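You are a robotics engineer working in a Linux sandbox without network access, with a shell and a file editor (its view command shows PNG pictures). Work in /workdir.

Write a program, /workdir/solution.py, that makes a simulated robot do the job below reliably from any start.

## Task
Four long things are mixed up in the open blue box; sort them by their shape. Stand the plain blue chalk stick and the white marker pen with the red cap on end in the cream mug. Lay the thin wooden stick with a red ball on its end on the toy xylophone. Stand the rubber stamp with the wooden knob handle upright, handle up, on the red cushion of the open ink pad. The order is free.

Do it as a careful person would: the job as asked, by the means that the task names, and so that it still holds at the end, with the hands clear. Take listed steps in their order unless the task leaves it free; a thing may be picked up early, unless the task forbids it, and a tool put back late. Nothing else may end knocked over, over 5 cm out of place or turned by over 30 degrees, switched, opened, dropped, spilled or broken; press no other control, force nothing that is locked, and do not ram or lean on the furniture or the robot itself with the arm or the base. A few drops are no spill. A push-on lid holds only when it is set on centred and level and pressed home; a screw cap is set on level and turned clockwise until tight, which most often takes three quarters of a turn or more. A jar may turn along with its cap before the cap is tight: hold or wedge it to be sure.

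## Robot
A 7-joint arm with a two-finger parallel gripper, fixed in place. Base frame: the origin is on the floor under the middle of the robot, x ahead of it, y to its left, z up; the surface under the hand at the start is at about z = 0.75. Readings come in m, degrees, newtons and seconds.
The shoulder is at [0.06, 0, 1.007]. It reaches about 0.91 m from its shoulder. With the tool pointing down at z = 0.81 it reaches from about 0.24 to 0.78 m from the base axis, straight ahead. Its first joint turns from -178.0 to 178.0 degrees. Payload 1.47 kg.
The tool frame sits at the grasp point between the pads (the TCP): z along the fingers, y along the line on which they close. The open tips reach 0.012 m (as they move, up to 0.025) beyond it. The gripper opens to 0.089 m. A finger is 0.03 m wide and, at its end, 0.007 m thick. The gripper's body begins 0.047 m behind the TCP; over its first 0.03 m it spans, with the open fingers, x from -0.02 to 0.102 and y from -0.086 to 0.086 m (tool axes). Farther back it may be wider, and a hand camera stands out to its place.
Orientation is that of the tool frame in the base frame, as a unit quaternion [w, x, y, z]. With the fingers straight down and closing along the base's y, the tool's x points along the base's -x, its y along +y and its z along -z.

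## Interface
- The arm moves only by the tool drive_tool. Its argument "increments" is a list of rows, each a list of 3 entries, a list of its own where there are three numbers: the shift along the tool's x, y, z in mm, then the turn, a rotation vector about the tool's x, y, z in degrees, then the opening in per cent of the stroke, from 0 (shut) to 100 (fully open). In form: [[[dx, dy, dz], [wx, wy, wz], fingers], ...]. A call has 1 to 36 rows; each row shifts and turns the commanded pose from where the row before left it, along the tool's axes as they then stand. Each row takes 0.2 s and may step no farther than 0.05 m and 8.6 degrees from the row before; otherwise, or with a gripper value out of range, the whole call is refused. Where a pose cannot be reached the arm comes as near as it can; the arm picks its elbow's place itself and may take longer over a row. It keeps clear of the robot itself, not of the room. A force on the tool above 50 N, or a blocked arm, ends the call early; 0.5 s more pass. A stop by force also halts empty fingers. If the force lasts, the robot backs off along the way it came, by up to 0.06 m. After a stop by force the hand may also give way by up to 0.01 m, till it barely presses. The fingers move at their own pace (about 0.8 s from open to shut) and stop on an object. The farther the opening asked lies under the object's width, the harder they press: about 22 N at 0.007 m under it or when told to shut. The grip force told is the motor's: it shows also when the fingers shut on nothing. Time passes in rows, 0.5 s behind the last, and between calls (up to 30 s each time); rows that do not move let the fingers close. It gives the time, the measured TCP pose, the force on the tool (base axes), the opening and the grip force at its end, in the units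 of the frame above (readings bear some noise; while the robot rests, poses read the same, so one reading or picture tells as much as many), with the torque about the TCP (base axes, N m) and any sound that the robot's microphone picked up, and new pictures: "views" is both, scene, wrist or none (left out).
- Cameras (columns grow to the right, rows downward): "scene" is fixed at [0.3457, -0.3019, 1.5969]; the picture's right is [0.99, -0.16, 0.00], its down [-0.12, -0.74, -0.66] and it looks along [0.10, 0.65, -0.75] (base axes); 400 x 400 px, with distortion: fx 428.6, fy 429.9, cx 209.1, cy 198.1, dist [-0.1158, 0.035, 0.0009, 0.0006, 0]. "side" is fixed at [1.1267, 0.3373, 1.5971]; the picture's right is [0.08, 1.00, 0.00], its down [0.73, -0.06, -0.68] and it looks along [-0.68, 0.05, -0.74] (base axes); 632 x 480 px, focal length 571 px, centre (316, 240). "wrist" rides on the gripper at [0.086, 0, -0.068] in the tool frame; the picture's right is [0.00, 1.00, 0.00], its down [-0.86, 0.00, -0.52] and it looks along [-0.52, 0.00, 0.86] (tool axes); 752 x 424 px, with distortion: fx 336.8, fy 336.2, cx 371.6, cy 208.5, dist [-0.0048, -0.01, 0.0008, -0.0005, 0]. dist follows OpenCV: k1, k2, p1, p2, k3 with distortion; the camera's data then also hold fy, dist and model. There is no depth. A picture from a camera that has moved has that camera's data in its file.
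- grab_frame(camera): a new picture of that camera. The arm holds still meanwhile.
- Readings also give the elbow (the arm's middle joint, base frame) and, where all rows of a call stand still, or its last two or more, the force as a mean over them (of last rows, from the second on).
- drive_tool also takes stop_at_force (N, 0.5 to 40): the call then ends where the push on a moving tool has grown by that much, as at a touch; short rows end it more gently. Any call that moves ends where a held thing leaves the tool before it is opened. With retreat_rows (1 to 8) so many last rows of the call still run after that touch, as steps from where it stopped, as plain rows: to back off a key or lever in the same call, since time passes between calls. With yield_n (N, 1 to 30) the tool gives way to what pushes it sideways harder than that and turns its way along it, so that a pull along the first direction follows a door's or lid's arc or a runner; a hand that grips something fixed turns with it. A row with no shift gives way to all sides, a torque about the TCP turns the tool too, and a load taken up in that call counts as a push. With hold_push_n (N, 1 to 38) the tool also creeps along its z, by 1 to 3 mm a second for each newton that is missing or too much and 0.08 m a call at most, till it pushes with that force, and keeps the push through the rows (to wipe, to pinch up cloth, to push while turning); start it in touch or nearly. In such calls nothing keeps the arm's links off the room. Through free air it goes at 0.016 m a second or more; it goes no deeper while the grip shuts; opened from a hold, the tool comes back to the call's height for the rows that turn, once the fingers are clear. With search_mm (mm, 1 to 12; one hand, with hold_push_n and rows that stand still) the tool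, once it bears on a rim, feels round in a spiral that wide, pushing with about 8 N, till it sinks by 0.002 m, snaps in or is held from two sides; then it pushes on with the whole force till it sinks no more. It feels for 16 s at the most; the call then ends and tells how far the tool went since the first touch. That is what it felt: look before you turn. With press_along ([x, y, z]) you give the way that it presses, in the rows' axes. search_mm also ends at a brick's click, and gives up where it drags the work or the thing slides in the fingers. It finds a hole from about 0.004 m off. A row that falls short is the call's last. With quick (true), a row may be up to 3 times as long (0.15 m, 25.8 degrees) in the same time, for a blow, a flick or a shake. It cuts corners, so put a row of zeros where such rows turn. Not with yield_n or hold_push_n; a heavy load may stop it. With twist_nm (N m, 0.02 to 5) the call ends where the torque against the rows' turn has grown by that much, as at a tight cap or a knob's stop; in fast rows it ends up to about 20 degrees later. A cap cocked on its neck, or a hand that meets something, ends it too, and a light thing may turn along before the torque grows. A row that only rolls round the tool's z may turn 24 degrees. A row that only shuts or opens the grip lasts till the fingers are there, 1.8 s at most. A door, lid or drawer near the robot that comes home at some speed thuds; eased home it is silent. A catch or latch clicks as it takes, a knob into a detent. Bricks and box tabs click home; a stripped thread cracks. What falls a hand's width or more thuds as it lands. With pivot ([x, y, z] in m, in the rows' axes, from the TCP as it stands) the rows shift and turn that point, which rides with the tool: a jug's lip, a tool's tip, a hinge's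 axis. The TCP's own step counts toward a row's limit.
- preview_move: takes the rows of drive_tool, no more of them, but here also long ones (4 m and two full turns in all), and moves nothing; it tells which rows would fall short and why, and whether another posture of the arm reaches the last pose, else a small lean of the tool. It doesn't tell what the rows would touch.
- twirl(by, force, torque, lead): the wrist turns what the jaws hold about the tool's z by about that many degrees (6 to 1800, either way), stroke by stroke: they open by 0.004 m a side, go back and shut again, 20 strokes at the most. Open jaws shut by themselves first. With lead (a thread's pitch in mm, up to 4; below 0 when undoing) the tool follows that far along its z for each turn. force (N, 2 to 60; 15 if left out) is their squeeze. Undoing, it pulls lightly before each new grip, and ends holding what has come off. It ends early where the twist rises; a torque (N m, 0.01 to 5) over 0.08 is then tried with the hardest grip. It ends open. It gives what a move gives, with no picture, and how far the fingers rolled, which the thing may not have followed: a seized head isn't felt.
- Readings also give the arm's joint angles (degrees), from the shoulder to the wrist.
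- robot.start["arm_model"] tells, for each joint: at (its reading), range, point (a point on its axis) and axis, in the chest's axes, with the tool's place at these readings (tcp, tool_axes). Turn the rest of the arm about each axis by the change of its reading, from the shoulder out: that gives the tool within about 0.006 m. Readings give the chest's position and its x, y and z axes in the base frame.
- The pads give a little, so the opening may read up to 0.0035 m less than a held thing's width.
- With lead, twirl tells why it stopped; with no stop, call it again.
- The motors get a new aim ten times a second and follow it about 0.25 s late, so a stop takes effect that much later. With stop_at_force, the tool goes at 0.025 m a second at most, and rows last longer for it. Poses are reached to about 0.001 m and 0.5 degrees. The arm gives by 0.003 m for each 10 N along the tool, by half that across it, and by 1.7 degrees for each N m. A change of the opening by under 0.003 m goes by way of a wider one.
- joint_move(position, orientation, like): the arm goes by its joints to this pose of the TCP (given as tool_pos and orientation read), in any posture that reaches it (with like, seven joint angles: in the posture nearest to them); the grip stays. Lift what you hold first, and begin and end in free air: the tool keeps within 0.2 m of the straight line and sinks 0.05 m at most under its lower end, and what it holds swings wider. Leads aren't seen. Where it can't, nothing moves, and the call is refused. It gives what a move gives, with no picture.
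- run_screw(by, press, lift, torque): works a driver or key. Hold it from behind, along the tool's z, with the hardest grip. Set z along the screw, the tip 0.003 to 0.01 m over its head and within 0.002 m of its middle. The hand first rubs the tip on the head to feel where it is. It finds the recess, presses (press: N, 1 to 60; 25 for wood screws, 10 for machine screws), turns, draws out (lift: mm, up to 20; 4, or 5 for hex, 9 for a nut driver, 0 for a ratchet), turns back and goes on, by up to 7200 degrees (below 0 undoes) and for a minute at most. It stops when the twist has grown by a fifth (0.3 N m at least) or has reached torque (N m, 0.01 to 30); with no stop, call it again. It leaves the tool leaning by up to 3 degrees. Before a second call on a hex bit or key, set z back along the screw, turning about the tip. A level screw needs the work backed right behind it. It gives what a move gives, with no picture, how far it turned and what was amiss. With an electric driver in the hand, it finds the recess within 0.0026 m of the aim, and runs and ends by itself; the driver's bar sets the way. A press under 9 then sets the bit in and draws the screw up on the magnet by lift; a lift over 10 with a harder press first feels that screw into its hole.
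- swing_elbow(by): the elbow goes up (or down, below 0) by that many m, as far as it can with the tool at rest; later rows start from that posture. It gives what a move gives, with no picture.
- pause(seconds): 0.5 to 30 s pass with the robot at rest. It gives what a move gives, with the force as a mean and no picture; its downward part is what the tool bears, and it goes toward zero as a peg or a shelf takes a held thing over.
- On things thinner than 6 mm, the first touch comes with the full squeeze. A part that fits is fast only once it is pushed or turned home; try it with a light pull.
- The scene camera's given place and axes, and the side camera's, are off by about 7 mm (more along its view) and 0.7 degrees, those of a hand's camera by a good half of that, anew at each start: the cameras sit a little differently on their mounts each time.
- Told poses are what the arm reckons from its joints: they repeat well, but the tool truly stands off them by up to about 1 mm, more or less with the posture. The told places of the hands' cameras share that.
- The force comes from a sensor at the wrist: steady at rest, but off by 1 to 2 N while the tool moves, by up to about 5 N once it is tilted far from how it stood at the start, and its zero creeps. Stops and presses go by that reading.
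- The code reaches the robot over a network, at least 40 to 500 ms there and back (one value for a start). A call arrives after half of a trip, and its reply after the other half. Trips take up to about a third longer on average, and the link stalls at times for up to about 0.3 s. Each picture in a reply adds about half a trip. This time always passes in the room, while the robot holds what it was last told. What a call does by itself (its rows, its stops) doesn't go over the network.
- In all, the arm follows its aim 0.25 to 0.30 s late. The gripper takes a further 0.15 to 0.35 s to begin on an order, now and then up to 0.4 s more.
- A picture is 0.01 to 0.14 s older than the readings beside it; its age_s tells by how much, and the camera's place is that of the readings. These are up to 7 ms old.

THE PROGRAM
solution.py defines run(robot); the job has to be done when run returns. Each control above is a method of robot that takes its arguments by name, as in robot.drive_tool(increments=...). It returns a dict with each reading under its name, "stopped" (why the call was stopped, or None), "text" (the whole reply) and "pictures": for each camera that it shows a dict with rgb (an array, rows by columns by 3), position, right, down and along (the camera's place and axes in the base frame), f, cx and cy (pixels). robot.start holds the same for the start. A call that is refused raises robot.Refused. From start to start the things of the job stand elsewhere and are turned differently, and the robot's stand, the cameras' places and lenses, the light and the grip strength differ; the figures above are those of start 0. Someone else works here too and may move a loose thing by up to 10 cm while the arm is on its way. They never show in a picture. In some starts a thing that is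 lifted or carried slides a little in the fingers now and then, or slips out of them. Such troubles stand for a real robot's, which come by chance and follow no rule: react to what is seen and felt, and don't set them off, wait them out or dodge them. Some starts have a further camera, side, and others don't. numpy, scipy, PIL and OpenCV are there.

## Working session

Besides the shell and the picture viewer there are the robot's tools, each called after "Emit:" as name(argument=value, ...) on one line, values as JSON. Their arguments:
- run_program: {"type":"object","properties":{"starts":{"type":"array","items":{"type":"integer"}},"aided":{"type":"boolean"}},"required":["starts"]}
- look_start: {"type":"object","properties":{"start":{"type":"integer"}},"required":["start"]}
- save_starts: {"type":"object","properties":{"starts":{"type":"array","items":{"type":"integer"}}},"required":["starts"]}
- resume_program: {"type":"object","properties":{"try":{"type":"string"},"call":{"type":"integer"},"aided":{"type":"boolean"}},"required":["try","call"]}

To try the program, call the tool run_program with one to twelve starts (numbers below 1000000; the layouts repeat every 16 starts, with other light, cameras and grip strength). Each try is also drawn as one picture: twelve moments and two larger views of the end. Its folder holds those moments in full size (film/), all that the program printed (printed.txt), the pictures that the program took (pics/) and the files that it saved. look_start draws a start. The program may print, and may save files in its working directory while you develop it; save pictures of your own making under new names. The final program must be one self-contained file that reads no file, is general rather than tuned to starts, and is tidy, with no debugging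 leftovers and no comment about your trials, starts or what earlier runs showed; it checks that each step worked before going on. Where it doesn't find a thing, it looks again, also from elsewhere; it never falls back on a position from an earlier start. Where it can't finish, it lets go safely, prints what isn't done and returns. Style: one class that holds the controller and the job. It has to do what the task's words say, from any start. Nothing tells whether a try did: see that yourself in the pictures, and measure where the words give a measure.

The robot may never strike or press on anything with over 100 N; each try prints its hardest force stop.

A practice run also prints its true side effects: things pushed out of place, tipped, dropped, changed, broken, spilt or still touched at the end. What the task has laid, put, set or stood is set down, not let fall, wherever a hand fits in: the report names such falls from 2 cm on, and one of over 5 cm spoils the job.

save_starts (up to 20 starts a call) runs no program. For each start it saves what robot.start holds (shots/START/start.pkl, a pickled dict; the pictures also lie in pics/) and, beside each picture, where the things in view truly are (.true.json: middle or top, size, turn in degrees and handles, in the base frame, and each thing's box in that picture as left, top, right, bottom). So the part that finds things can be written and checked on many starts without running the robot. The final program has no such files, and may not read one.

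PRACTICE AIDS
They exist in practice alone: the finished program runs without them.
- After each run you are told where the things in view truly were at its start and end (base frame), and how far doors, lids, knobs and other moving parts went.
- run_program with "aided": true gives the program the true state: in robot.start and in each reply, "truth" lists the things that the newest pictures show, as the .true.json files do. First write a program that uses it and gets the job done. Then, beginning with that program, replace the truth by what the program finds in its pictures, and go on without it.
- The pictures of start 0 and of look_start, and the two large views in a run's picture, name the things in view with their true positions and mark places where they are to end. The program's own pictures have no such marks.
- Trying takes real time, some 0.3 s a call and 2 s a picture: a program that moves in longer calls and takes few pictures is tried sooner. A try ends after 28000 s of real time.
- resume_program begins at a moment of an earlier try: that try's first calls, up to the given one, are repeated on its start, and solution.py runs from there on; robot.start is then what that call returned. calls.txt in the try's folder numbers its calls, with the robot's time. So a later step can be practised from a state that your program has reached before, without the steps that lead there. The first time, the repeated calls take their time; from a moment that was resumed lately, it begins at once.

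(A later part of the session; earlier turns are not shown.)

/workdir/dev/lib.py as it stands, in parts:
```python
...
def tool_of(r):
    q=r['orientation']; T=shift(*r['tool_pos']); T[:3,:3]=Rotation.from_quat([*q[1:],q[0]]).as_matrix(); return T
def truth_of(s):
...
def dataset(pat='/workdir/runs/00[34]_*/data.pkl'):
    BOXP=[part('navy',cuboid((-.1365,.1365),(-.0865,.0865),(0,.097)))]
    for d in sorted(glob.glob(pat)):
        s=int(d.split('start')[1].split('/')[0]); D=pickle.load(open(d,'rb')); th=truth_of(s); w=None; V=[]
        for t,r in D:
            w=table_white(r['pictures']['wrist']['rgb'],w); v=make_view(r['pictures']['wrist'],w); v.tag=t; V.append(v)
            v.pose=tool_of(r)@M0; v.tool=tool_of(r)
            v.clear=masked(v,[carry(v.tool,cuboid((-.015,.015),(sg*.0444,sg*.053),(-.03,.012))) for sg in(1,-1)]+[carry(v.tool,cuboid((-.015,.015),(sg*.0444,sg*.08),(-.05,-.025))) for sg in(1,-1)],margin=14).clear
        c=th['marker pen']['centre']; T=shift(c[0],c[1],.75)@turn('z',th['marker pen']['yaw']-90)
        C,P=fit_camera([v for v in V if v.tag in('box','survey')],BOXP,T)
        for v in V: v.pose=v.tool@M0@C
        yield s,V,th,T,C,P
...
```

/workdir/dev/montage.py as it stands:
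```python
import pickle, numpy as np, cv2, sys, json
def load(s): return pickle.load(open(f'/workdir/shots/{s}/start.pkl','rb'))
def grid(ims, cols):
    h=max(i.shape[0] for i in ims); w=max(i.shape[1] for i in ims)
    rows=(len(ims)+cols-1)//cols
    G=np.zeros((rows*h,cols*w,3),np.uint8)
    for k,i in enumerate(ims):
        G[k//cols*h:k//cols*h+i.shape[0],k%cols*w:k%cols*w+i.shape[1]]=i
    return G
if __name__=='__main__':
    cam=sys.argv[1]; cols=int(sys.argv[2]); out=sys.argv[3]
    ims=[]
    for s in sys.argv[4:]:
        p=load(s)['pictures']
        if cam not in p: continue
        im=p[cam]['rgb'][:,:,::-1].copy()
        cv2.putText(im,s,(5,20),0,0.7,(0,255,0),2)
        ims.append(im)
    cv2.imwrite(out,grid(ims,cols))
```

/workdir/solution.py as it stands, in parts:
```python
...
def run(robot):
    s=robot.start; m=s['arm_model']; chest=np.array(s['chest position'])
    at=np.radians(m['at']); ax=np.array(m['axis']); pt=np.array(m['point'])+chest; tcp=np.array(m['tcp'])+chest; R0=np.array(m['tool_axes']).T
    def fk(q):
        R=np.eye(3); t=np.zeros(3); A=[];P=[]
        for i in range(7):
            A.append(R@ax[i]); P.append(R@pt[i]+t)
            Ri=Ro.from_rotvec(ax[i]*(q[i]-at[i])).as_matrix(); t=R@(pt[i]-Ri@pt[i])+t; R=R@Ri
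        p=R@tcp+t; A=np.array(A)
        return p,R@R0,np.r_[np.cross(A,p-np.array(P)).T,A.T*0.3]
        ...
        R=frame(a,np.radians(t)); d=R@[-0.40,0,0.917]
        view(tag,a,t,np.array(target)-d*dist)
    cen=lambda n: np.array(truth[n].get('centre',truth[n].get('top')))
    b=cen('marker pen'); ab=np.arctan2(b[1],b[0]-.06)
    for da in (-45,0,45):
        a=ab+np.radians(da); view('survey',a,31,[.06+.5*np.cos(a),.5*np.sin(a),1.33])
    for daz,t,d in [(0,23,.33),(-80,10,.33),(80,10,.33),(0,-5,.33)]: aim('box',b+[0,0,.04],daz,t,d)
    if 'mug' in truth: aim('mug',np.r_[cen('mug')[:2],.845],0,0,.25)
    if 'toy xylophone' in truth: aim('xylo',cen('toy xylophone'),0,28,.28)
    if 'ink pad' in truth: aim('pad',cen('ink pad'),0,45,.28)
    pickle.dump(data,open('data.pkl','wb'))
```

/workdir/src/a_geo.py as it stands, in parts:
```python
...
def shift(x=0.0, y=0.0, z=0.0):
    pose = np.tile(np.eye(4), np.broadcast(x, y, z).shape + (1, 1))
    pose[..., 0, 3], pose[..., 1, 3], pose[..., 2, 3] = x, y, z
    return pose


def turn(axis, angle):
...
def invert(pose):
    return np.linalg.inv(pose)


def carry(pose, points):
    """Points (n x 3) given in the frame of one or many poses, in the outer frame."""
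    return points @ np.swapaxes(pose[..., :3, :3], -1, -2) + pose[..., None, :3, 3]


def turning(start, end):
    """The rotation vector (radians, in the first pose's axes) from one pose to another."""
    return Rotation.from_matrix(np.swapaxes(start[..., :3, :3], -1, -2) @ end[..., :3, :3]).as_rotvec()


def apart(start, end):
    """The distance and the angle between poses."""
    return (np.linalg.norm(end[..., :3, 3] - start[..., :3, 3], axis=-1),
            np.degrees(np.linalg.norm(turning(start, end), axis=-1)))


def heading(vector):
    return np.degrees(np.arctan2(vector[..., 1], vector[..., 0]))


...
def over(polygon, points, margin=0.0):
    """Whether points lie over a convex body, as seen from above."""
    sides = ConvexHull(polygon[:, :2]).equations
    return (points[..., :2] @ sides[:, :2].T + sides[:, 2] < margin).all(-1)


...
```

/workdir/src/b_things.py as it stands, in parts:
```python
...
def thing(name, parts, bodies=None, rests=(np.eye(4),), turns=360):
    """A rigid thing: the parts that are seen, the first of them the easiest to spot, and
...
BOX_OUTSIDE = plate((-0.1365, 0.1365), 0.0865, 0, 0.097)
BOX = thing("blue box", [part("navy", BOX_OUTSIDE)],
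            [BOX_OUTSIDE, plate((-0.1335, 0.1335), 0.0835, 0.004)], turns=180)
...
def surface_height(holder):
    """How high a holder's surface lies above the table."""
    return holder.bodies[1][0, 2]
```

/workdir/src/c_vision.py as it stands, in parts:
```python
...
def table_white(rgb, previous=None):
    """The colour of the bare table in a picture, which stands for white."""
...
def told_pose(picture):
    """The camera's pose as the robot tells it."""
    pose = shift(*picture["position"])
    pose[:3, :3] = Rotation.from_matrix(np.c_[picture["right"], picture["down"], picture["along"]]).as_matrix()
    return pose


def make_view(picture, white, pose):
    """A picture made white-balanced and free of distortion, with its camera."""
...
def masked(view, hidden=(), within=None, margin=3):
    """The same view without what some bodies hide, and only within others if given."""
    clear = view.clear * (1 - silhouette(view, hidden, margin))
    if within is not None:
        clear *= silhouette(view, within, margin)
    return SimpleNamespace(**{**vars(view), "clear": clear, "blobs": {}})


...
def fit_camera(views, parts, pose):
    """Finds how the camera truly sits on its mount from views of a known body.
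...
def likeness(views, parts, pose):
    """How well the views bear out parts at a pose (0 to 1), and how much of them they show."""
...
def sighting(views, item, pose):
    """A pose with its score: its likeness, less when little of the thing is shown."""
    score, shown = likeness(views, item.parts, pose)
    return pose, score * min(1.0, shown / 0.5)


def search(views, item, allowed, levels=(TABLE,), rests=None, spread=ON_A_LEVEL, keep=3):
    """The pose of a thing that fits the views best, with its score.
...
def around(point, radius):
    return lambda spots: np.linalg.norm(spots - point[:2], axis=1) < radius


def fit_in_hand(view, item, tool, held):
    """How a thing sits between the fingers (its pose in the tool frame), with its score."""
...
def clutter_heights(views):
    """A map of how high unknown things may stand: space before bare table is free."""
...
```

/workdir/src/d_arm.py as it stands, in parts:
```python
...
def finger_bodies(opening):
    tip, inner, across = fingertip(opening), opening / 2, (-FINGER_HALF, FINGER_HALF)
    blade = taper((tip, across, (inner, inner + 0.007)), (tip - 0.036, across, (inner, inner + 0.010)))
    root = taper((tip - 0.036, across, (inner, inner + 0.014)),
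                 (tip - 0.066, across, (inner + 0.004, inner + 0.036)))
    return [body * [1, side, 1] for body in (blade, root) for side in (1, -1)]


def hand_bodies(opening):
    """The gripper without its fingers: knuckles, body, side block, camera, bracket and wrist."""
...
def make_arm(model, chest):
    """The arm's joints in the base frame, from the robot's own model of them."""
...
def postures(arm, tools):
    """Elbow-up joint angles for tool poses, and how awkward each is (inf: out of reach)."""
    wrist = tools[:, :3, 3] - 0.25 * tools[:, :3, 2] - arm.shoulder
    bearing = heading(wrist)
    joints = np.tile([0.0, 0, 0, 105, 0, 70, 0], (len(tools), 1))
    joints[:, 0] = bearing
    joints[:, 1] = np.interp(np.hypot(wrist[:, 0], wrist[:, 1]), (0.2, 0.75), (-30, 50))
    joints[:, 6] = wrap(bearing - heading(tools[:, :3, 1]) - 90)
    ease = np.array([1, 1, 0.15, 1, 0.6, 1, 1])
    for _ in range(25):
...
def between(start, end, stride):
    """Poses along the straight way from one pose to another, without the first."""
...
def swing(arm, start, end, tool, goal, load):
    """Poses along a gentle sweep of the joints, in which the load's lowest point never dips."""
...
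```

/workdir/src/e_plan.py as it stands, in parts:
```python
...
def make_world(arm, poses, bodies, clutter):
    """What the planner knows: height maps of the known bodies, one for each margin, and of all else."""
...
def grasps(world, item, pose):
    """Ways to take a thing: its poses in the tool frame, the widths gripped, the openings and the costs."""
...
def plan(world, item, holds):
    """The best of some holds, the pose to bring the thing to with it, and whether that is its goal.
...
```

```bash
cd /workdir && cat > src/f_job.py <<'EOF'


# ----------------------------------------------------------------- the job

SURE = {"blue box": 0.5, "mug": 0.62, "ink pad": 0.45, "xylophone": 0.6,
        "chalk": 0.55, "stamp": 0.5, "mallet": 0.6, "marker": 0.5}   # the least score of a true sighting
ATTEMPTS = 10


class Sorter:
    """Sorts the four long things out of the blue box. A step that fails raises RuntimeError."""

    def __init__(self, robot):
        self.robot, self.reading = robot, robot.start
        self.arm = make_arm(robot.start["arm_model"], np.array(robot.start["chest position"]))
        picture = robot.start["pictures"]["wrist"]
        self.white = table_white(picture["rgb"])
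        self.mount = invert(self.tool) @ told_pose(picture)
        self.opening = STROKE
        self.poses = {}      # by name, where each thing was last seen
        self.clutter = None
        self.load = None     # the thing in the fingers
        self.held = None     # its pose in the tool frame
        self.width = None    # its width between the fingers

    # ---- moving

    @property
    def tool(self):
        pose = shift(*self.reading["tool_pos"])
        pose[:3, :3] = Rotation.from_quat(np.roll(self.reading["orientation"], -1)).as_matrix()
        return pose

    def still_row(self):
        return [[0, 0, 0], [0, 0, 0], 100 * self.opening / STROKE]

    def drive(self, poses, **options):
        """Moves the tool through poses; gives the reason if that ends early."""
        before = np.r_[self.tool[None], poses[:-1]]
        rows = [[(1000 * step[:3, 3]).tolist(), np.degrees(turning(np.eye(4), step)).tolist(), self.still_row()[2]]
                for step in invert(before) @ poses] + [self.still_row()]
        for first in range(0, len(rows), 36):
            self.reading = self.robot.drive_tool(increments=rows[first:first + 36], **options)
            if self.reading["stopped"]:
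                return self.reading["stopped"]
        return None

    def move(self, poses, **options):
        """Moves the tool through poses, all the way and without losing its load."""
        reason = self.drive(poses, **options)
        self.check_grip()
        if reason:
            raise RuntimeError(f"the move ended early: {reason}")

    def set_fingers(self, opening):
        self.opening = min(opening, STROKE)
        self.reading = self.robot.drive_tool(increments=[self.still_row()] * 3)

    def check_grip(self):
        if self.load and self.reading["gripper_width"] < 0.5 * self.width:
            item, self.load = self.load, None
            self.poses[item.name] = self.tool @ self.held
            raise RuntimeError(f"the {item.name} has slipped out")

    def extent(self):
        """The corners of the hand and its load, in the tool frame."""
        bodies = finger_bodies(0.0) + finger_bodies(STROKE) + hand_bodies(STROKE)
        return np.concatenate(bodies + ([carry(self.held, self.load.points)] if self.load else []))

    def above(self, tool):
        """The tool pose raised till the hand and its load pass over everything."""
        tops = [carry(self.poses[item.name], item.points)[:, 2].max() for item in self.standing()]
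        clear = max(tops + [TABLE + 0.1]) + 0.02
        return shift(z=max(0.0, clear - carry(tool, self.extent())[:, 2].min())) @ tool

    def rise(self):
        goal = self.above(self.tool)
        if apart(self.tool, goal)[0] > 0.005:
            self.move(between(self.tool, goal, 0.012))

    def travel(self, tool):
        """Goes over everything to a tool pose, or to the free air straight above it."""
        self.rise()
        goal = self.above(tool)
        joints, cost = postures(self.arm, goal[None])
        if not np.isfinite(cost[0]):
            raise RuntimeError("a place is out of reach")
        self.move(swing(self.arm, np.array(self.reading["joint angles"]), joints[0], self.tool, goal, self.extent()))

    def change_posture(self, tool):
        """Goes by the joints to a tool pose high over the table, with the elbow up."""
        orientation = np.roll(Rotation.from_matrix(tool[:3, :3]).as_quat(), 1)
        self.reading = self.robot.joint_move(position=tool[:3, 3].tolist(), orientation=orientation.tolist(),
                                             like=postures(self.arm, tool[None])[0][0].tolist())

    # ---- looking

    def look(self):
        """A picture from the hand's camera, without the fingers."""
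        self.reading = self.robot.drive_tool(increments=[self.still_row()], views="wrist")
        self.check_grip()
        picture = self.reading["pictures"]["wrist"]
        self.white = table_white(picture["rgb"], self.white)
        view = make_view(picture, self.white, self.tool @ self.mount)
        view.tool = self.tool
        return masked(view, [carry(self.tool, body) for body in finger_bodies(self.reading["gripper_width"])])

    def viewpoint(self, target, distance, offset=(0, 0), yaw=0):
        """A tool pose from which the camera faces a target from above, as nearly as the arm allows.

        offset shifts the camera outward and to the left; yaw turns the picture."""
        bearing = heading(target - self.arm.shoulder)
        frame = shift(*target) @ turn("z", bearing)
        roll, pitch, spin = (grid.ravel() for grid in np.meshgrid(
            np.arange(-30, 31, 7.5), np.arange(-60, 31, 7.5), np.arange(-90, 91, 30.0)))
        cameras = (frame @ turn("x", roll) @ turn("y", pitch) @ turn("z", spin - 90) @ turn("x", 180)
                   @ shift(z=-distance))
        tools = cameras @ invert(self.mount)
        miss = np.linalg.norm((invert(frame) @ cameras)[:, :2, 3] - offset, axis=1)
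        cost = (miss / 0.06) ** 2 + ((spin - yaw) / 60) ** 2
        some = np.argsort(cost)[:500]
        cost = cost[some] + postures(self.arm, tools[some])[1]
        if not np.isfinite(cost.min()):
            raise RuntimeError("a place is out of sight")
        return tools[some[cost.argmin()]]

    def look_at(self, target, distance, offset=(0, 0), yaw=0):
        self.travel(self.viewpoint(target, distance, offset, yaw))
        return self.look()

    def standing(self):
        """The things whose places are known, without the one in the fingers."""
        return [item for item in HOLDERS + LONG_THINGS if item.name in self.poses and item is not self.load]

    def bodies(self, item):
        pose = self.tool @ self.held if item is self.load else self.poses[item.name]
        return [carry(pose, body) for body in item.bodies]

    def holder_under(self, point):
        return next((holder for holder in HOLDERS
                     if holder.name in self.poses and over(self.bodies(holder)[0], point)), None)

    def unhidden(self, view, item, holder=None):
        """What is left of a view for seeing a thing, given the holder that it is in or on."""
        hidden = [body for other in self.standing() + [self.load]
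                  if other and other is not item and other.name in HOMES for body in self.bodies(other)]
        within = None
        if holder is BOX or holder is MUG:
            surface = self.bodies(holder)[1] * [1, 1, 0]
            within = [np.r_[surface + (TABLE + holder.length) * UP, surface + (TABLE + 0.3) * UP]]
        return masked(view, hidden, within, margin=2)

    def middle(self, item):
        return carry(self.poses[item.name], item.middle[None])[0]

    def confirm(self, views, item):
        """Refines where a thing is thought to be; False if the views show that it isn't there."""
        holder = self.holder_under(self.middle(item)) if item.name in HOMES else None
        views = [self.unhidden(view, item, holder) for view in views]
        if likeness(views, item.parts, self.poses[item.name])[1] < 0.4:
            return True
        pose, score = sighting(views, item, fit(views, item.parts, self.poses[item.name], ON_A_LEVEL))
        if score > SURE[item.name]:
            self.poses[item.name] = pose
        return score > SURE[item.name]

    def find(self, views, item, allowed):
        """Searches views for a thing; tells whether it was found."""
        if item.name in HOMES:
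            found = [search([self.unhidden(view, item, holder) for view in views], item,
                            lambda spots: allowed(spots) & over(self.bodies(holder)[0], spots, 0.01),
                            (TABLE + surface_height(holder),))
                     for holder in HOLDERS if holder is BOX or holder is HOMES[item.name]]
        else:
            found = [search([self.unhidden(view, item) for view in views], item, allowed)]
        pose, score = max(found, key=lambda entry: entry[1])
        if score > SURE[item.name]:
            self.poses[item.name] = pose
        return score > SURE[item.name]

    def survey(self):
        """Finds the holders from high up, then the camera's true mount and the things in the box."""
        bearing = heading(self.tool[:3, 3] - self.arm.shoulder)
        views = []
        for offset in (0, 35, -35, -70, 70, 105, -105):
            target = carry(shift(*self.arm.shoulder[:2]) @ turn("z", bearing + offset), np.array([[0.53, 0, TABLE]]))[0]
            if views:
                self.travel(self.viewpoint(target, 0.58))
            else:
                self.change_posture(self.viewpoint(target, 0.58))
            views.append(self.look())
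            if len(views) >= 3 and all([holder.name in self.poses or self.find(views, holder, around(self.arm.shoulder, 1.0))
                                        for holder in HOLDERS]):
                break
        if BOX.name not in self.poses:
            raise RuntimeError("the blue box is not to be seen")
        close = [self.look_at(self.middle(BOX), 0.33, offset, yaw)
                 for offset, yaw in (((-0.04, 0.04), -80), ((-0.06, 0), 0), ((-0.04, -0.04), 80))]
        correction, self.poses[BOX.name] = fit_camera(views + close, BOX.parts, self.poses[BOX.name])
        self.mount = self.mount @ correction
        self.clutter = clutter_heights(views + close)
        for item in LONG_THINGS:
            self.find(close, item, around(self.middle(BOX), 0.2))

    def locate(self, item):
        """Looks at a thing from two sides and notes where it is now."""
        target = self.middle(item)
        views = [self.look_at(target, 0.3, (-0.02, side)) for side in (0.05, -0.05)]
        if not (self.confirm(views, item) or self.find(views, item, around(target, 0.25))):
            raise RuntimeError(f"the {item.name} is not to be seen")

    def check_hold(self, view):
        """Notes how the load sits between the fingers now."""
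        view = self.unhidden(view, self.load, self.holder_under(self.tool[:3, 3]))
        held, score = fit_in_hand(view, self.load, self.tool, self.held)
        if score > 0.4:
            self.held = held

    # ---- handling

    def world(self, item):
        """The planner's picture of everything but one thing."""
        bodies = [body for other in self.standing() if other is not item for body in self.bodies(other)]
        return make_world(self.arm, {other.name: self.poses[other.name] for other in self.standing()},
                          bodies, self.clutter)

    def descend(self, aim, watched, heights):
        """Comes down in steps to heights above the tool pose that aim gives, with a look before each."""
        planned = aim()
        self.travel(planned)
        for height in heights:
            view = self.look()
            if self.load:
                self.check_hold(view)
            if not self.confirm([view], watched):
                raise RuntimeError(f"the {watched.name} has moved")
            distance, angle = apart(planned, aim())
            if distance > 0.008 or angle > 8:
                raise RuntimeError(f"the way to the {watched.name} has changed")
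            level = shift(z=self.tool[2, 3] - aim()[2, 3]) @ aim()
            self.move(np.r_[between(self.tool, level, 0.004), between(level, shift(z=height) @ aim(), 0.005)],
                      stop_at_force=6)

    def take(self, item):
        world = self.world(item)
        holds = grasps(world, item, self.poses[item.name])
        choice = plan(world, item, holds)[0]
        held, width = holds.held[choice], holds.widths[choice]
        self.opening = holds.openings[choice]
        self.descend(lambda: self.poses[item.name] @ invert(held), item, (0.04, 0.0))
        self.set_fingers(0.0)
        if not -0.005 < self.reading["gripper_width"] - width < 0.004:
            raise RuntimeError(f"the fingers have missed the {item.name}")
        self.load, self.held, self.width = item, held, width
        self.rise()
        self.check_hold(self.look())

    def set_down(self):
        item = self.load
        hold = SimpleNamespace(held=self.held[None], widths=np.array([self.width]), costs=np.zeros(1))
        _, pose, final = plan(self.world(item), item, hold)
        holder = HOMES[item.name] if final else BOX
        place = invert(self.poses[holder.name]) @ pose

        def aim():
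            return self.poses[holder.name] @ place @ invert(self.held)

        self.descend(aim, holder, (0.04, 0.006))
        touched = self.drive(between(self.tool, shift(z=-0.008) @ aim(), 0.0008), stop_at_force=3)
        self.check_hold(self.look())
        if not touched or apart(self.tool, aim())[0] > 0.008:
            raise RuntimeError(f"the {item.name} has not come to rest where it should")
        self.poses[item.name] = self.poses[holder.name] @ place
        self.load = None
        self.set_fingers(self.width + RELEASE_GAP)
        self.rise()
        self.opening = STROKE

    def at_home(self, item):
        """Whether a thing was last seen as the task wants it."""
        pose, surface = self.poses[item.name], self.bodies(HOMES[item.name])[1]
        points = carry(pose, item.points)
        if abs(points[:, 2].min() - surface[0, 2]) > 0.008:
            return False
        if item is STAMP:
            return pose[2, 2] > 0.98 and over(surface, carry(pose, item.bodies[0]), 0.001).all()
        if item is MALLET:
            return abs(pose[2, 2]) < 0.2 and over(surface, carry(pose, np.outer((0.05, 0.16), UP))).all()
        return abs(pose[2, 2]) > 0.75 and over(surface, points[points[:, 2].argmin()], 0.003)

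    def sort(self, item):
        """Brings one thing to its place, starting over where a step fails."""
        for _ in range(ATTEMPTS):
            try:
                if not self.load:
                    self.locate(item)
                    if self.at_home(item):
                        return True
                    self.locate(HOMES[item.name])
                    self.take(item)
                self.set_down()
            except RuntimeError as setback:
                print(f"{item.name}: {setback}")
                if self.load:
                    self.locate(HOMES[item.name])
                else:
                    self.set_fingers(max(self.opening, self.reading["gripper_width"] + RELEASE_GAP))
                    self.rise()
                    self.opening = STROKE
        return False

    def run(self):
        self.survey()
        for item in LONG_THINGS:
            if not self.sort(item):
                print(f"not done: {item.name}")


def run(robot):
    Sorter(robot).run()
EOF
cat > dev/debug.py <<'EOF'


# ======== development only ========
import pickle, time, traceback
np.set_printoptions(precision=4, suppress=True, linewidth=200)
TRUE_NAMES = {"chalk": "chalk stick", "stamp": "rubber stamp", "marker": "marker pen", "mallet": "xylophone mallet",
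              "blue box": "gift box", "mug": "mug", "ink pad": "ink pad", "xylophone": "toy xylophone"}
LOG = []
class Spy:
    def __init__(self, robot):
        self._r = robot; self.start = robot.start; self.Refused = robot.Refused; self.n = 0
    def __getattr__(self, name):
        f = getattr(self._r, name)
        def g(**k):
            r = f(**k); self.n += 1
            if r.get("stopped"): print(f"   [call {self.n} t={r['clock']:.1f}] stopped: {r['stopped']} F={r['ft_force']} w={r['gripper_width']} z={r['tool_pos'][2]}")
            return r
        return g
class Debug(Sorter):
    def err(self, item, pose):
        t = next((t for t in self.last_truth if t["name"] == TRUE_NAMES[item.name]), None)
        if not t: return ""
        m = carry(pose, item.middle[None])[0]
        if item is PAD: return f"err {1e3*(pose[:2,3]-t['top'][:2]).round(4)}" if 'top' in t else ""
        if item is MUG:
            a = np.radians(t['yaw']); c = np.array(t['centre'][:2]) - 0.0185*np.array([np.cos(a), np.sin(a)]) if 'centre' in t else np.array(t['top'][:2])
            return f"err {1e3*(pose[:2,3]-c).round(4)}"
        return f"err {1e3*(m-t['centre']).round(4)} tilt {t.get('tilt')}" if 'centre' in t else ""
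    def look(self):
        v = super().look(); v.number = len(LOG)
        self.last_truth = self.reading.get("truth") or []
        if isinstance(self.last_truth, dict): self.last_truth = self.last_truth.get("things", [])
        LOG.append(dict(picture=self.reading["pictures"]["wrist"], tool=self.tool, mount=self.mount, white=self.white, width=self.reading["gripper_width"],
                        poses=dict(self.poses), load=self.load and self.load.name, held=self.held, truth=self.last_truth, call=self.robot.n, clock=self.reading["clock"]))
        return v
    def note(self):
        LOG[-1].update(after=dict(self.poses), held_after=self.held)
    def confirm(self, views, item):
        before = self.poses[item.name]; ok = super().confirm(views, item); self.note()
        holder = self.holder_under(self.middle(item)) if item.name in HOMES else None
        sc = likeness([self.unhidden(v, item, holder) for v in views], item.parts, self.poses[item.name])
        d = apart(before, self.poses[item.name])
        if not ok or d[0] > 0.003 or VERBOSE: print(f"  confirm {item.name} v{[v.number for v in views]} {ok} {sc[0]:.2f}/{sc[1]:.2f} moved {1e3*d[0]:.1f}mm {d[1]:.1f}deg {self.err(item, self.poses[item.name])}")
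        return ok
    def find(self, views, item, *a):
        ok = super().find(views, item, *a); self.note()
        sc = likeness(views, item.parts, self.poses[item.name]) if ok else (0, 0)
        if VERBOSE or len(LOG) > 6 or not ok: print(f"  find {item.name} v{[v.number for v in views]} {ok} {sc[0]:.2f}/{sc[1]:.2f} {self.middle(item).round(3) if ok else ''} {self.err(item, self.poses[item.name]) if ok else ''}")
        return ok
    def check_hold(self, view):
        before = self.held; super().check_hold(view); self.note(); d = apart(before @ shift(*self.load.middle), self.held @ shift(*self.load.middle))
        sc = likeness([view], self.load.parts, self.tool @ self.held)
        if VERBOSE or d[0] > 0.002 or d[1] > 2 or sc[0] < 0.45: print(f"  hold {self.load.name} v{view.number} {sc[0]:.2f}/{sc[1]:.2f} moved {1e3*d[0]:.1f}mm {d[1]:.1f}deg w={self.reading['gripper_width']} {self.err(self.load, self.tool @ self.held)}")
    def travel(self, tool):
        super().travel(tool); q = postures(self.arm, self.tool[None])[0][0]; d = np.abs(q - self.reading["joint angles"]).max()
        e = apart(self.tool, self.above(tool))
        if d > 20 or e[0] > 0.003 or e[1] > 1: print(f"  travel: off {1e3*e[0]:.1f}mm {e[1]:.1f}deg joints {self.reading['joint angles']} planned {q.round()}")
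    def take(self, item):
        print(f"take {item.name} call {self.robot.n} t={self.reading['clock']:.0f}"); super().take(item)
    def set_down(self):
        print(f"set {self.load.name} call {self.robot.n} t={self.reading['clock']:.0f} lean {np.degrees(np.arccos(-self.tool[2,2])):.0f} w={self.reading['gripper_width']} grip={self.reading['gripper_force']}"); super().set_down()
VERBOSE = __VERBOSE__
def run(robot):
    s = Debug(Spy(robot))
    try: s.run()
    except Exception: traceback.print_exc(limit=-4); print(traceback.format_exc(limit=-4))
    print("end t", s.reading["clock"], "calls", s.robot.n, "pics", len(LOG), "cpu", round(time.process_time()))
    for e in LOG: e["picture"] = {**e["picture"], "rgb": cv2.imencode(".png", e["picture"]["rgb"])[1]}
    pickle.dump(dict(log=LOG, clutter=s.clutter, start={k: v for k, v in robot.start.items() if k != "pictures"}), open("log.pkl", "wb"))
EOF
cat > dev/build.sh <<'EOF'
#!/bin/bash
# build.sh final | debug | verbose
cd /workdir; cat src/[0-9a-f]_*.py > solution.py
case $1 in debug) sed 's/__VERBOSE__/False/' dev/debug.py >> solution.py;; verbose) sed 's/__VERBOSE__/True/' dev/debug.py >> solution.py;; esac
python3 -m py_compile solution.py && wc -l solution.py
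EOF
chmod +x dev/build.sh; dev/build.sh verbose; sed -i 's/\[a-e\]_/[a-f]_/' dev/lib.py
```

```text
1246 solution.py
```

Emit:
run_program(starts=[0], aided=true)

```text
start 0: the program ran to its end; ended at 556 s after 246 calls; force stops 0; side effects: mallet is still touched; picture: runs/007_start0/film.png
truly, at the start (base frame, m): chalk stick middle [0.485, 0.275, 0.802], turned -90.0 degrees; rubber stamp middle [0.42, 0.265, 0.793], turned -90.0 degrees; ink pad top [0.34, 0.74, 0.764], turned -135.0 degrees; marker pen middle [0.45, 0.35, 0.763], turned 0.0 degrees; xylophone mallet middle [0.45, 0.422, 0.765], turned -32.0 degrees; toy xylophone middle [0.653, 0.26, 0.771], turned -105.0 degrees; gift box middle [0.45, 0.35, 0.798], turned -90.0 degrees; mug middle [0.276, 0.163, 0.797], turned -74.0 degrees; gift box lid middle [0.599, 0.67, 0.839], turned -88.0 degrees
truly, at the end (base frame, m): chalk stick middle [0.485, 0.275, 0.802], turned -90.0 degrees; rubber stamp middle [0.34, 0.743, 0.803], turned -123.0 degrees; ink pad top [0.34, 0.74, 0.764], turned -135.0 degrees; marker pen middle [0.45, 0.35, 0.763], turned 0.0 degrees; xylophone mallet middle [0.275, 0.076, 0.953], turned 65.0 degrees; toy xylophone middle [0.653, 0.26, 0.771], turned -105.0 degrees; mug middle [0.276, 0.163, 0.797], turned -74.0 degrees; gift box middle [0.45, 0.35, 0.798], turned -90.0 degrees; song book middle [0.611, 0.07, 0.756], turned -102.0 degrees; rice cake bag middle [0.386, -0.239, 0.764], turned -167.0 degrees
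truly, parts that move: rear wheels turns from 0 (shut) to 360 (open) degrees: -0 at the start, -0 to -0 on the way, -0 at the end; front wheels turns from 0 (shut) to 360 (open) degrees: -0 at the start, -0 to -0 on the way, -0 at the end
                                                                                                                                                                 ~~~~~~~~~~~~~~~~^^
  File "solution.py", line 1118, in set_down
    _, pose, final = plan(self.world(item), item, hold)
                     ~~~~^^^^^^^^^^^^^^^^^^^^^^^^^^^^^^
  File "solution.py", line 857, in plan
    raise RuntimeError(f"no clear way to move the {item.name}")
RuntimeError: no clear way to move the mallet

During handling of the above exception, another exception occurred:

Traceback (most recent call last):
  File "solution.py", line 1242, in run
    try: s.run()
         ~~~~~^^
  File "solution.py", line 1172, in run
    if not self.sort(item):
           ~~~~~~~~~^^^^^^
  File "solution.py", line 1162, in sort
    self.locate(HOMES[item.name])
    ~~~~~~~~~~~^^^^^^^^^^^^^^^^^^
  File "solution.py", line 1067, in locate
    raise RuntimeError(f"the {item.name} is not to be seen")
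RuntimeError: the mug is not to be seen
Traceback (most recent call last):
  File "solution.py", line 1158, in sort
    self.set_down()
    ~~~~~~~~~~~~~^^
  File "solution.py", line 1238, in set_down
    print(f"set {self.load.name} call {self.robot.n} t={self.reading['clock']:.0f} lean {np.degrees(np.arccos(-self.tool[2,2])):.0f} w={self.reading['gripper_width']} grip={self.reading['gripper_force']}"); super().set_down()
                                                                                                                                                                                                               ~~~~~~~~~~~~~~~~^^
  File "solution.py", line 1118, in set_down
    _, pose, final = plan(self.world(item), item, hold)
                     ~~~~^^^^^^^^^^^^^^^^^^^^^^^^^^^^^^
  File "solution.py", line 857, in plan
    raise RuntimeError(f"no clear way to move the {item.name}")
RuntimeError: no clear way to move the mallet

During handling of the above exception, another exception occurred:

Traceback (most recent call last):
  File "solution.py", line 1242, in run
    try: s.run()
         ~~~~~^^
  File "solution.py", line 1172, in run
    if not self.sort(item):
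           ~~~~~~~~~^^^^^^
  File "solution.py", line 1162, in sort
    self.locate(HOMES[item.name])
    ~~~~~~~~~~~^^^^^^^^^^^^^^^^^^
  File "solution.py", line 1067, in locate
    raise RuntimeError(f"the {item.name} is not to be seen")
RuntimeError: the mug is not to be seen

end t 555.9 calls 246 pics 111 cpu 29
```

```bash
cd /workdir; ls runs; cut -c1-190 runs/007_start0/printed.txt | head -130
```

```text
002_start0
003_start0
003_start3
004_start10
004_start12
004_start13
004_start2
004_start5
004_start6
004_start7
004_start8
007_start0
  travel: off 1.2mm 0.3deg joints [61.4, -18.8, 17.7, 104.4, 8.6, 62.5, -5.7] planned [ 84. -18.   0. 104.  -0.  62.   1.]
  find blue box v[0, 1, 2] True 0.71/1.00 [0.453 0.347 0.799] 
  find mug v[0, 1, 2] True 0.85/1.00 [0.273 0.176 0.798] 
  find ink pad v[0, 1, 2] True 0.71/1.00 [0.345 0.742 0.758] err [5.3 2.3]
  find xylophone v[0, 1, 2] True 0.64/1.00 [0.657 0.257 0.77 ] err [ 4.3 -2.8 -1. ] tilt 0
  travel: off 2.6mm 0.5deg joints [48.7, 10.6, 19.0, 102.0, -41.4, 83.6, 129.1] planned [ 68.  10.  -2. 102. -38.  81. 127.]
  travel: off 0.8mm 0.2deg joints [56.8, 12.1, -44.6, 102.8, 45.2, 86.4, -131.7] planned [  14.    9.    2.  104.   38.   81. -127.]
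  find chalk v[3, 4, 5] True 0.86/1.00 [0.484 0.276 0.802] err [-0.6  1.  -0. ] tilt 0
  find stamp v[3, 4, 5] True 0.71/1.00 [0.42  0.266 0.793] err [ 0.2  0.9 -0. ] tilt 0
  find mallet v[3, 4, 5] True 0.92/1.00 [0.45  0.423 0.761] err [ 0.3  0.6 -3.5] tilt 0
  find marker v[3, 4, 5] True 0.88/1.00 [0.45  0.352 0.763] err [0.1 1.6 0. ] tilt 0
  travel: off 0.9mm 0.5deg joints [62.0, -24.0, -34.3, 143.8, -8.7, 25.8, 2.1] planned [ 29. -20.  -2. 143.  19.  27. -18.]
  confirm chalk v[6, 7] True 0.76/1.00 moved 0.5mm 1.4deg err [-0.3  1.4 -0. ] tilt 0
  travel: off 1.4mm 0.5deg joints [59.8, -59.2, 26.2, 163.3, -19.1, 67.6, 68.5] planned [ 86. -52.   5. 161. -37.  78.  86.]
  travel: off 0.6mm 0.3deg joints [54.3, -86.7, -53.7, 162.4, -24.5, 69.4, -29.5] planned [ -7. -51.  -5. 161.  37.  78. -86.]
  confirm mug v[8, 9] True 0.91/1.00 moved 4.9mm 1.5deg err [-0.2  0.6]
take chalk call 20 t=56
  travel: off 0.5mm 0.6deg joints [75.3, 24.2, -50.4, 105.9, 24.1, 67.7, 15.7] planned [ 31.  16.   0. 107.   5.  64.  29.]
  confirm chalk v[10] False 0.32/0.67 moved 0.0mm 0.0deg err [-0.3  1.4 -0. ] tilt 0
chalk: the chalk has moved
  travel: off 0.9mm 0.4deg joints [77.8, -24.4, -37.0, 140.7, -45.1, 35.6, 36.5] planned [ 36. -20.   2. 143. -20.  27.  18.]
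  travel: off 0.8mm 0.2deg joints [81.5, -32.6, -52.7, 142.4, -32.4, 30.2, 19.4] planned [ 29. -20.  -2. 143.  19.  27. -18.]
  confirm chalk v[11, 12] True 0.77/1.00 moved 0.3mm 0.6deg err [-0.5  1.5 -0. ] tilt 0
  travel: off 1.0mm 0.3deg joints [64.3, -98.5, -57.0, 160.9, -35.9, 76.6, -18.2] planned [ -6. -51.  -5. 161.  37.  78. -86.]
  confirm mug v[13, 14] True 0.91/1.00 moved 0.2mm 0.5deg err [-0.2  0.4]
take chalk call 31 t=83
  travel: off 0.6mm 0.2deg joints [154.7, -34.5, -112.4, 105.6, -28.3, 69.2, 52.6] planned [ 31.  17.   0. 107.   5.  64.  29.]
  confirm chalk v[15] False 0.32/0.67 moved 0.0mm 0.0deg err [-0.5  1.5 -0. ] tilt 0
chalk: the chalk has moved
  travel: off 0.9mm 0.1deg joints [91.3, -30.2, -48.1, 139.8, -54.2, 41.4, 42.1] planned [ 36. -20.   2. 143. -19.  27.  17.]
  travel: off 0.7mm 0.2deg joints [92.3, -41.3, -60.9, 140.4, -47.5, 36.9, 30.2] planned [ 29. -20.  -2. 143.  19.  27. -18.]
  confirm chalk v[16, 17] True 0.76/1.00 moved 0.1mm 0.1deg err [-0.5  1.4 -0. ] tilt 0
  travel: off 0.5mm 0.2deg joints [65.5, -100.6, -57.7, 160.7, -37.6, 77.8, -16.8] planned [ -6. -50.  -5. 161.  37.  78. -87.]
  confirm mug v[18, 19] True 0.91/1.00 moved 0.1mm 0.2deg err [-0.3  0.4]
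take chalk call 42 t=111
  travel: off 1.2mm 0.3deg joints [152.8, -36.4, -109.6, 105.8, -30.9, 70.1, 54.8] planned [ 31.  16.   0. 107.   4.  63.  30.]
  confirm chalk v[20] False 0.31/0.67 moved 0.0mm 0.0deg err [-0.5  1.4 -0. ] tilt 0
chalk: the chalk has moved
  travel: off 0.7mm 0.3deg joints [95.9, -32.7, -51.7, 139.2, -57.1, 43.8, 43.5] planned [ 36. -20.   2. 143. -18.  27.  16.]
  travel: off 0.4mm 0.2deg joints [94.9, -44.7, -62.4, 140.1, -51.8, 39.5, 33.0] planned [ 29. -20.  -2. 143.  19.  27. -18.]
  confirm chalk v[21, 22] True 0.76/1.00 moved 0.3mm 0.1deg err [-0.7  1.2 -0. ] tilt 0
  travel: off 0.5mm 0.1deg joints [66.1, -101.3, -57.6, 160.6, -38.2, 78.3, -16.3] planned [ -6. -51.  -5. 161.  37.  78. -87.]
  confirm mug v[23, 24] True 0.90/1.00 moved 0.3mm 0.3deg err [0.  0.3]
take chalk call 53 t=139
  travel: off 0.6mm 0.3deg joints [154.6, -33.8, -112.6, 106.1, -28.0, 68.8, 52.7] planned [ 31.  16.   0. 107.   4.  63.  30.]
  confirm chalk v[25] False 0.32/0.67 moved 0.0mm 0.0deg err [-0.7  1.2 -0. ] tilt 0
chalk: the chalk has moved
  travel: off 0.7mm 0.3deg joints [90.5, -30.1, -47.6, 140.1, -54.2, 40.8, 42.3] planned [ 36. -20.   2. 144. -18.  27.  17.]
  travel: off 0.7mm 0.1deg joints [92.1, -41.1, -60.8, 140.4, -47.0, 36.8, 29.5] planned [ 29. -20.  -2. 143.  19.  27. -18.]
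  confirm chalk v[26, 27] True 0.77/1.00 moved 0.2mm 0.4deg err [-0.6  1.3 -0. ] tilt 0
  travel: off 1.2mm 0.1deg joints [66.5, -101.6, -57.3, 160.5, -38.4, 78.6, -15.7] planned [ -5. -51.  -5. 161.  37.  78. -86.]
  confirm mug v[28, 29] True 0.91/1.00 moved 0.4mm 0.6deg err [-0.3  0.4]
take chalk call 64 t=167
  travel: off 0.9mm 0.0deg joints [154.6, -34.6, -112.2, 105.6, -28.4, 69.3, 53.4] planned [ 31.  16.   0. 107.   5.  64.  30.]
  confirm chalk v[30] False 0.33/0.67 moved 0.0mm 0.0deg err [-0.6  1.3 -0. ] tilt 0
chalk: the chalk has moved
  travel: off 0.3mm 0.2deg joints [91.6, -30.3, -48.5, 139.7, -54.3, 41.4, 42.0] planned [ 36. -20.   2. 143. -18.  27.  17.]
  travel: off 0.4mm 0.2deg joints [92.1, -41.6, -60.7, 140.7, -47.8, 36.9, 30.1] planned [ 29. -20.  -2. 143.  19.  27. -18.]
  confirm chalk v[31, 32] True 0.76/1.00 moved 0.1mm 0.4deg err [-0.6  1.4 -0. ] tilt 0
  travel: off 1.0mm 0.2deg joints [67.0, -102.2, -57.6, 160.3, -38.9, 79.0, -15.4] planned [ -6. -50.  -5. 161.  37.  78. -87.]
  confirm mug v[33, 34] True 0.90/1.00 moved 0.1mm 0.5deg err [-0.3  0.3]
take chalk call 75 t=194
  travel: off 0.8mm 0.2deg joints [154.0, -35.3, -111.4, 105.8, -29.4, 69.5, 53.8] planned [ 31.  16.   0. 107.   5.  63.  30.]
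  confirm chalk v[35] False 0.32/0.67 moved 0.0mm 0.0deg err [-0.6  1.4 -0. ] tilt 0
chalk: the chalk has moved
  travel: off 1.2mm 0.1deg joints [92.3, -30.9, -49.0, 139.7, -55.2, 42.1, 42.8] planned [ 36. -20.   2. 143. -19.  27.  17.]
  travel: off 0.5mm 0.5deg joints [93.2, -42.6, -61.6, 140.3, -48.5, 37.8, 30.1] planned [ 29. -20.  -2. 143.  20.  28. -19.]
  confirm chalk v[36, 37] True 0.77/1.00 moved 0.2mm 0.2deg err [-0.7  1.6 -0. ] tilt 0
  travel: off 0.8mm 0.4deg joints [65.8, -101.8, -57.8, 160.7, -38.4, 78.5, -16.1] planned [ -6. -51.  -5. 161.  38.  78. -87.]
  confirm mug v[38, 39] True 0.91/1.00 moved 0.1mm 0.9deg err [-0.3  0.2]
take chalk call 86 t=222
  travel: off 0.9mm 0.3deg joints [154.8, -34.3, -112.5, 105.8, -28.4, 69.3, 52.7] planned [ 31.  16.   0. 107.   4.  64.  29.]
  confirm chalk v[40] False 0.30/0.67 moved 0.0mm 0.0deg err [-0.7  1.6 -0. ] tilt 0
chalk: the chalk has moved
  travel: off 0.4mm 0.3deg joints [91.2, -30.1, -48.2, 139.9, -54.2, 40.9, 42.3] planned [ 36. -20.   2. 143. -18.  27.  17.]
  travel: off 0.3mm 0.3deg joints [92.0, -41.1, -60.6, 140.5, -47.2, 37.0, 29.7] planned [ 29. -20.  -2. 143.  19.  27. -18.]
  confirm chalk v[41, 42] True 0.77/1.00 moved 0.2mm 0.1deg err [-0.6  1.3 -0. ] tilt 0
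  travel: off 1.1mm 0.6deg joints [65.2, -101.0, -57.6, 161.0, -37.8, 77.9, -16.3] planned [ -6. -51.  -5. 161.  37.  78. -86.]
  confirm mug v[43, 44] True 0.90/1.00 moved 0.4mm 0.5deg err [-0.2  0.6]
take chalk call 97 t=250
  travel: off 1.1mm 0.2deg joints [155.4, -33.2, -113.5, 105.9, -27.2, 68.8, 51.8] planned [ 31.  16.   0. 107.   4.  64.  29.]
  confirm chalk v[45] False 0.32/0.67 moved 0.0mm 0.0deg err [-0.6  1.3 -0. ] tilt 0
chalk: the chalk has moved
  travel: off 0.6mm 0.2deg joints [89.6, -29.3, -46.9, 140.1, -53.2, 40.4, 41.3] planned [ 36. -20.   2. 143. -19.  27.  17.]
  travel: off 0.6mm 0.3deg joints [90.8, -40.4, -60.1, 141.0, -45.9, 35.5, 28.7] planned [ 29. -20.  -2. 144.  20.  27. -19.]
  confirm chalk v[46, 47] True 0.75/1.00 moved 0.3mm 0.1deg err [-0.5  1.6 -0. ] tilt 0
  travel: off 0.8mm 0.2deg joints [66.2, -100.8, -57.4, 160.4, -37.8, 78.2, -16.3] planned [ -5. -51.  -5. 160.  37.  78. -86.]
  confirm mug v[48, 49] True 0.91/1.00 moved 0.2mm 1.5deg err [-0.3  0.5]
take chalk call 108 t=278
  travel: off 1.0mm 0.3deg joints [155.2, -33.9, -113.2, 105.8, -27.8, 69.0, 51.9] planned [ 31.  16.   0. 107.   4.  64.  29.]
  confirm chalk v[50] False 0.31/0.67 moved 0.0mm 0.0deg err [-0.5  1.6 -0. ] tilt 0
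chalk: the chalk has moved
  travel: off 0.9mm 0.3deg joints [90.3, -29.9, -47.5, 140.0, -53.5, 40.6, 41.5] planned [ 36. -20.   2. 144. -18.  27.  17.]
  travel: off 0.8mm 0.2deg joints [91.7, -40.7, -60.6, 140.6, -46.4, 36.3, 29.2] planned [ 29. -20.  -2. 143.  19.  27. -19.]
  confirm chalk v[51, 52] True 0.76/1.00 moved 0.4mm 0.3deg err [-0.7  1.3 -0. ] tilt 0
  travel: off 0.7mm 0.2deg joints [66.3, -101.5, -57.3, 160.5, -38.2, 78.5, -15.9] planned [ -6. -51.  -5. 161.  37.  78. -86.]
  confirm mug v[53, 54] True 0.91/1.00 moved 0.0mm 0.0deg err [-0.2  0.5]
take chalk call 119 t=305
  travel: off 0.6mm 0.3deg joints [154.7, -34.0, -112.6, 105.9, -28.1, 69.1, 52.8] planned [ 31.  16.   0. 107.   4.  64.  30.]
  confirm chalk v[55] False 0.32/0.67 moved 0.0mm 0.0deg err [-0.7  1.3 -0. ] tilt 0
chalk: the chalk has moved
not done: chalk
  travel: off 0.7mm 0.1deg joints [85.2, -40.6, -38.2, 150.3, -55.7, 44.8, 44.3] planned [ 40. -32.   2. 154. -17.  29.  17.]
  travel: off 0.5mm 0.4deg joints [84.0, -51.3, -52.2, 150.9, -49.8, 40.9, 31.1] planned [ 32. -32.  -2. 154.  17.  29. -18.]
  confirm stamp v[56, 57] True 0.70/1.00 moved 0.5mm 1.5deg err [-0.3  0.6 -0. ] tilt 0
  confirm ink pad v[58, 59] True 0.72/1.00 moved 6.7mm 0.1deg err [-0.9 -0.1]
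take stamp call 130 t=330
  confirm stamp v[60] True 0.64/1.00 moved 0.4mm 0.7deg err [ 0.   0.8 -0. ] tilt 0
  confirm stamp v[61] True 0.62/1.00 moved 0.3mm 0.6deg err [-0.1  0.6 -0. ] tilt 0
  hold stamp v62 0.67/0.97 moved 6.6mm 3.7deg w=0.0309 err [ 0.5 -1.5 -5.7] tilt 1
set stamp call 138 t=348 lean 32 w=0.0309 grip=21.7
  hold stamp v63 0.66/1.00 moved 3.0mm 3.4deg w=0.0309 err [-2.7 -1.7 -8. ] tilt 3
  confirm ink pad v[63] True 0.64/0.58 moved 0.5mm 0.1deg err [-1.3  0.1]
  hold stamp v64 0.68/1.00 moved 1.5mm 1.0deg w=0.0309 err [-2.6 -2.1 -9.9] tilt 5
  confirm ink pad v[64] False 0.49/0.42 moved 0.0mm 0.0deg err [-1.3  0.1]
stamp: the ink pad has moved
  confirm ink pad v[65, 66] True 0.58/0.91 moved 0.6mm 0.3deg err [-0.7 -0.1]
set stamp call 148 t=368 lean 32 w=0.0309 grip=22.0
  hold stamp v67 0.68/1.00 moved 1.0mm 0.6deg w=0.0309 err [ -2.6  -3.8 -10.8] tilt 6
  confirm ink pad v[67] True 0.60/0.50 moved 0.2mm 0.0deg err [-0.6 -0.3]
  hold stamp v68 0.69/1.00 moved 0.2mm 0.4deg w=0.0309 err [ -2.7  -2.9 -10.8] tilt 7
  confirm ink pad v[68] True 0.51/0.44 moved 0.7mm 0.1deg err [-0.6  0.4]
  hold stamp v69 0.69/1.00 moved 0.5mm 0.3deg w=0.0309 err [ -2.4  -3.2 -10.9] tilt 6
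stamp: the stamp has not come to rest where it should
  confirm ink pad v[70, 71] True 0.57/0.92 moved 0.7mm 0.1deg err [-0.9 -0.2]
set stamp call 160 t=394 lean 32 w=0.0309 grip=22.0
  hold stamp v72 0.68/1.00 moved 0.2mm 0.3deg w=0.0309 err [ -2.4  -3.7 -11.3] tilt 7
  confirm ink pad v[72] True 0.65/0.53 moved 0.6mm 0.1deg err [-0.6  0.3]
  hold stamp v73 0.69/1.00 moved 0.3mm 0.3deg w=0.0309 err [ -1.8  -3.2 -10.8] tilt 7
  confirm ink pad v[73] True 0.50/0.49 moved 0.1mm 0.0deg err [-0.7  0.2]
```

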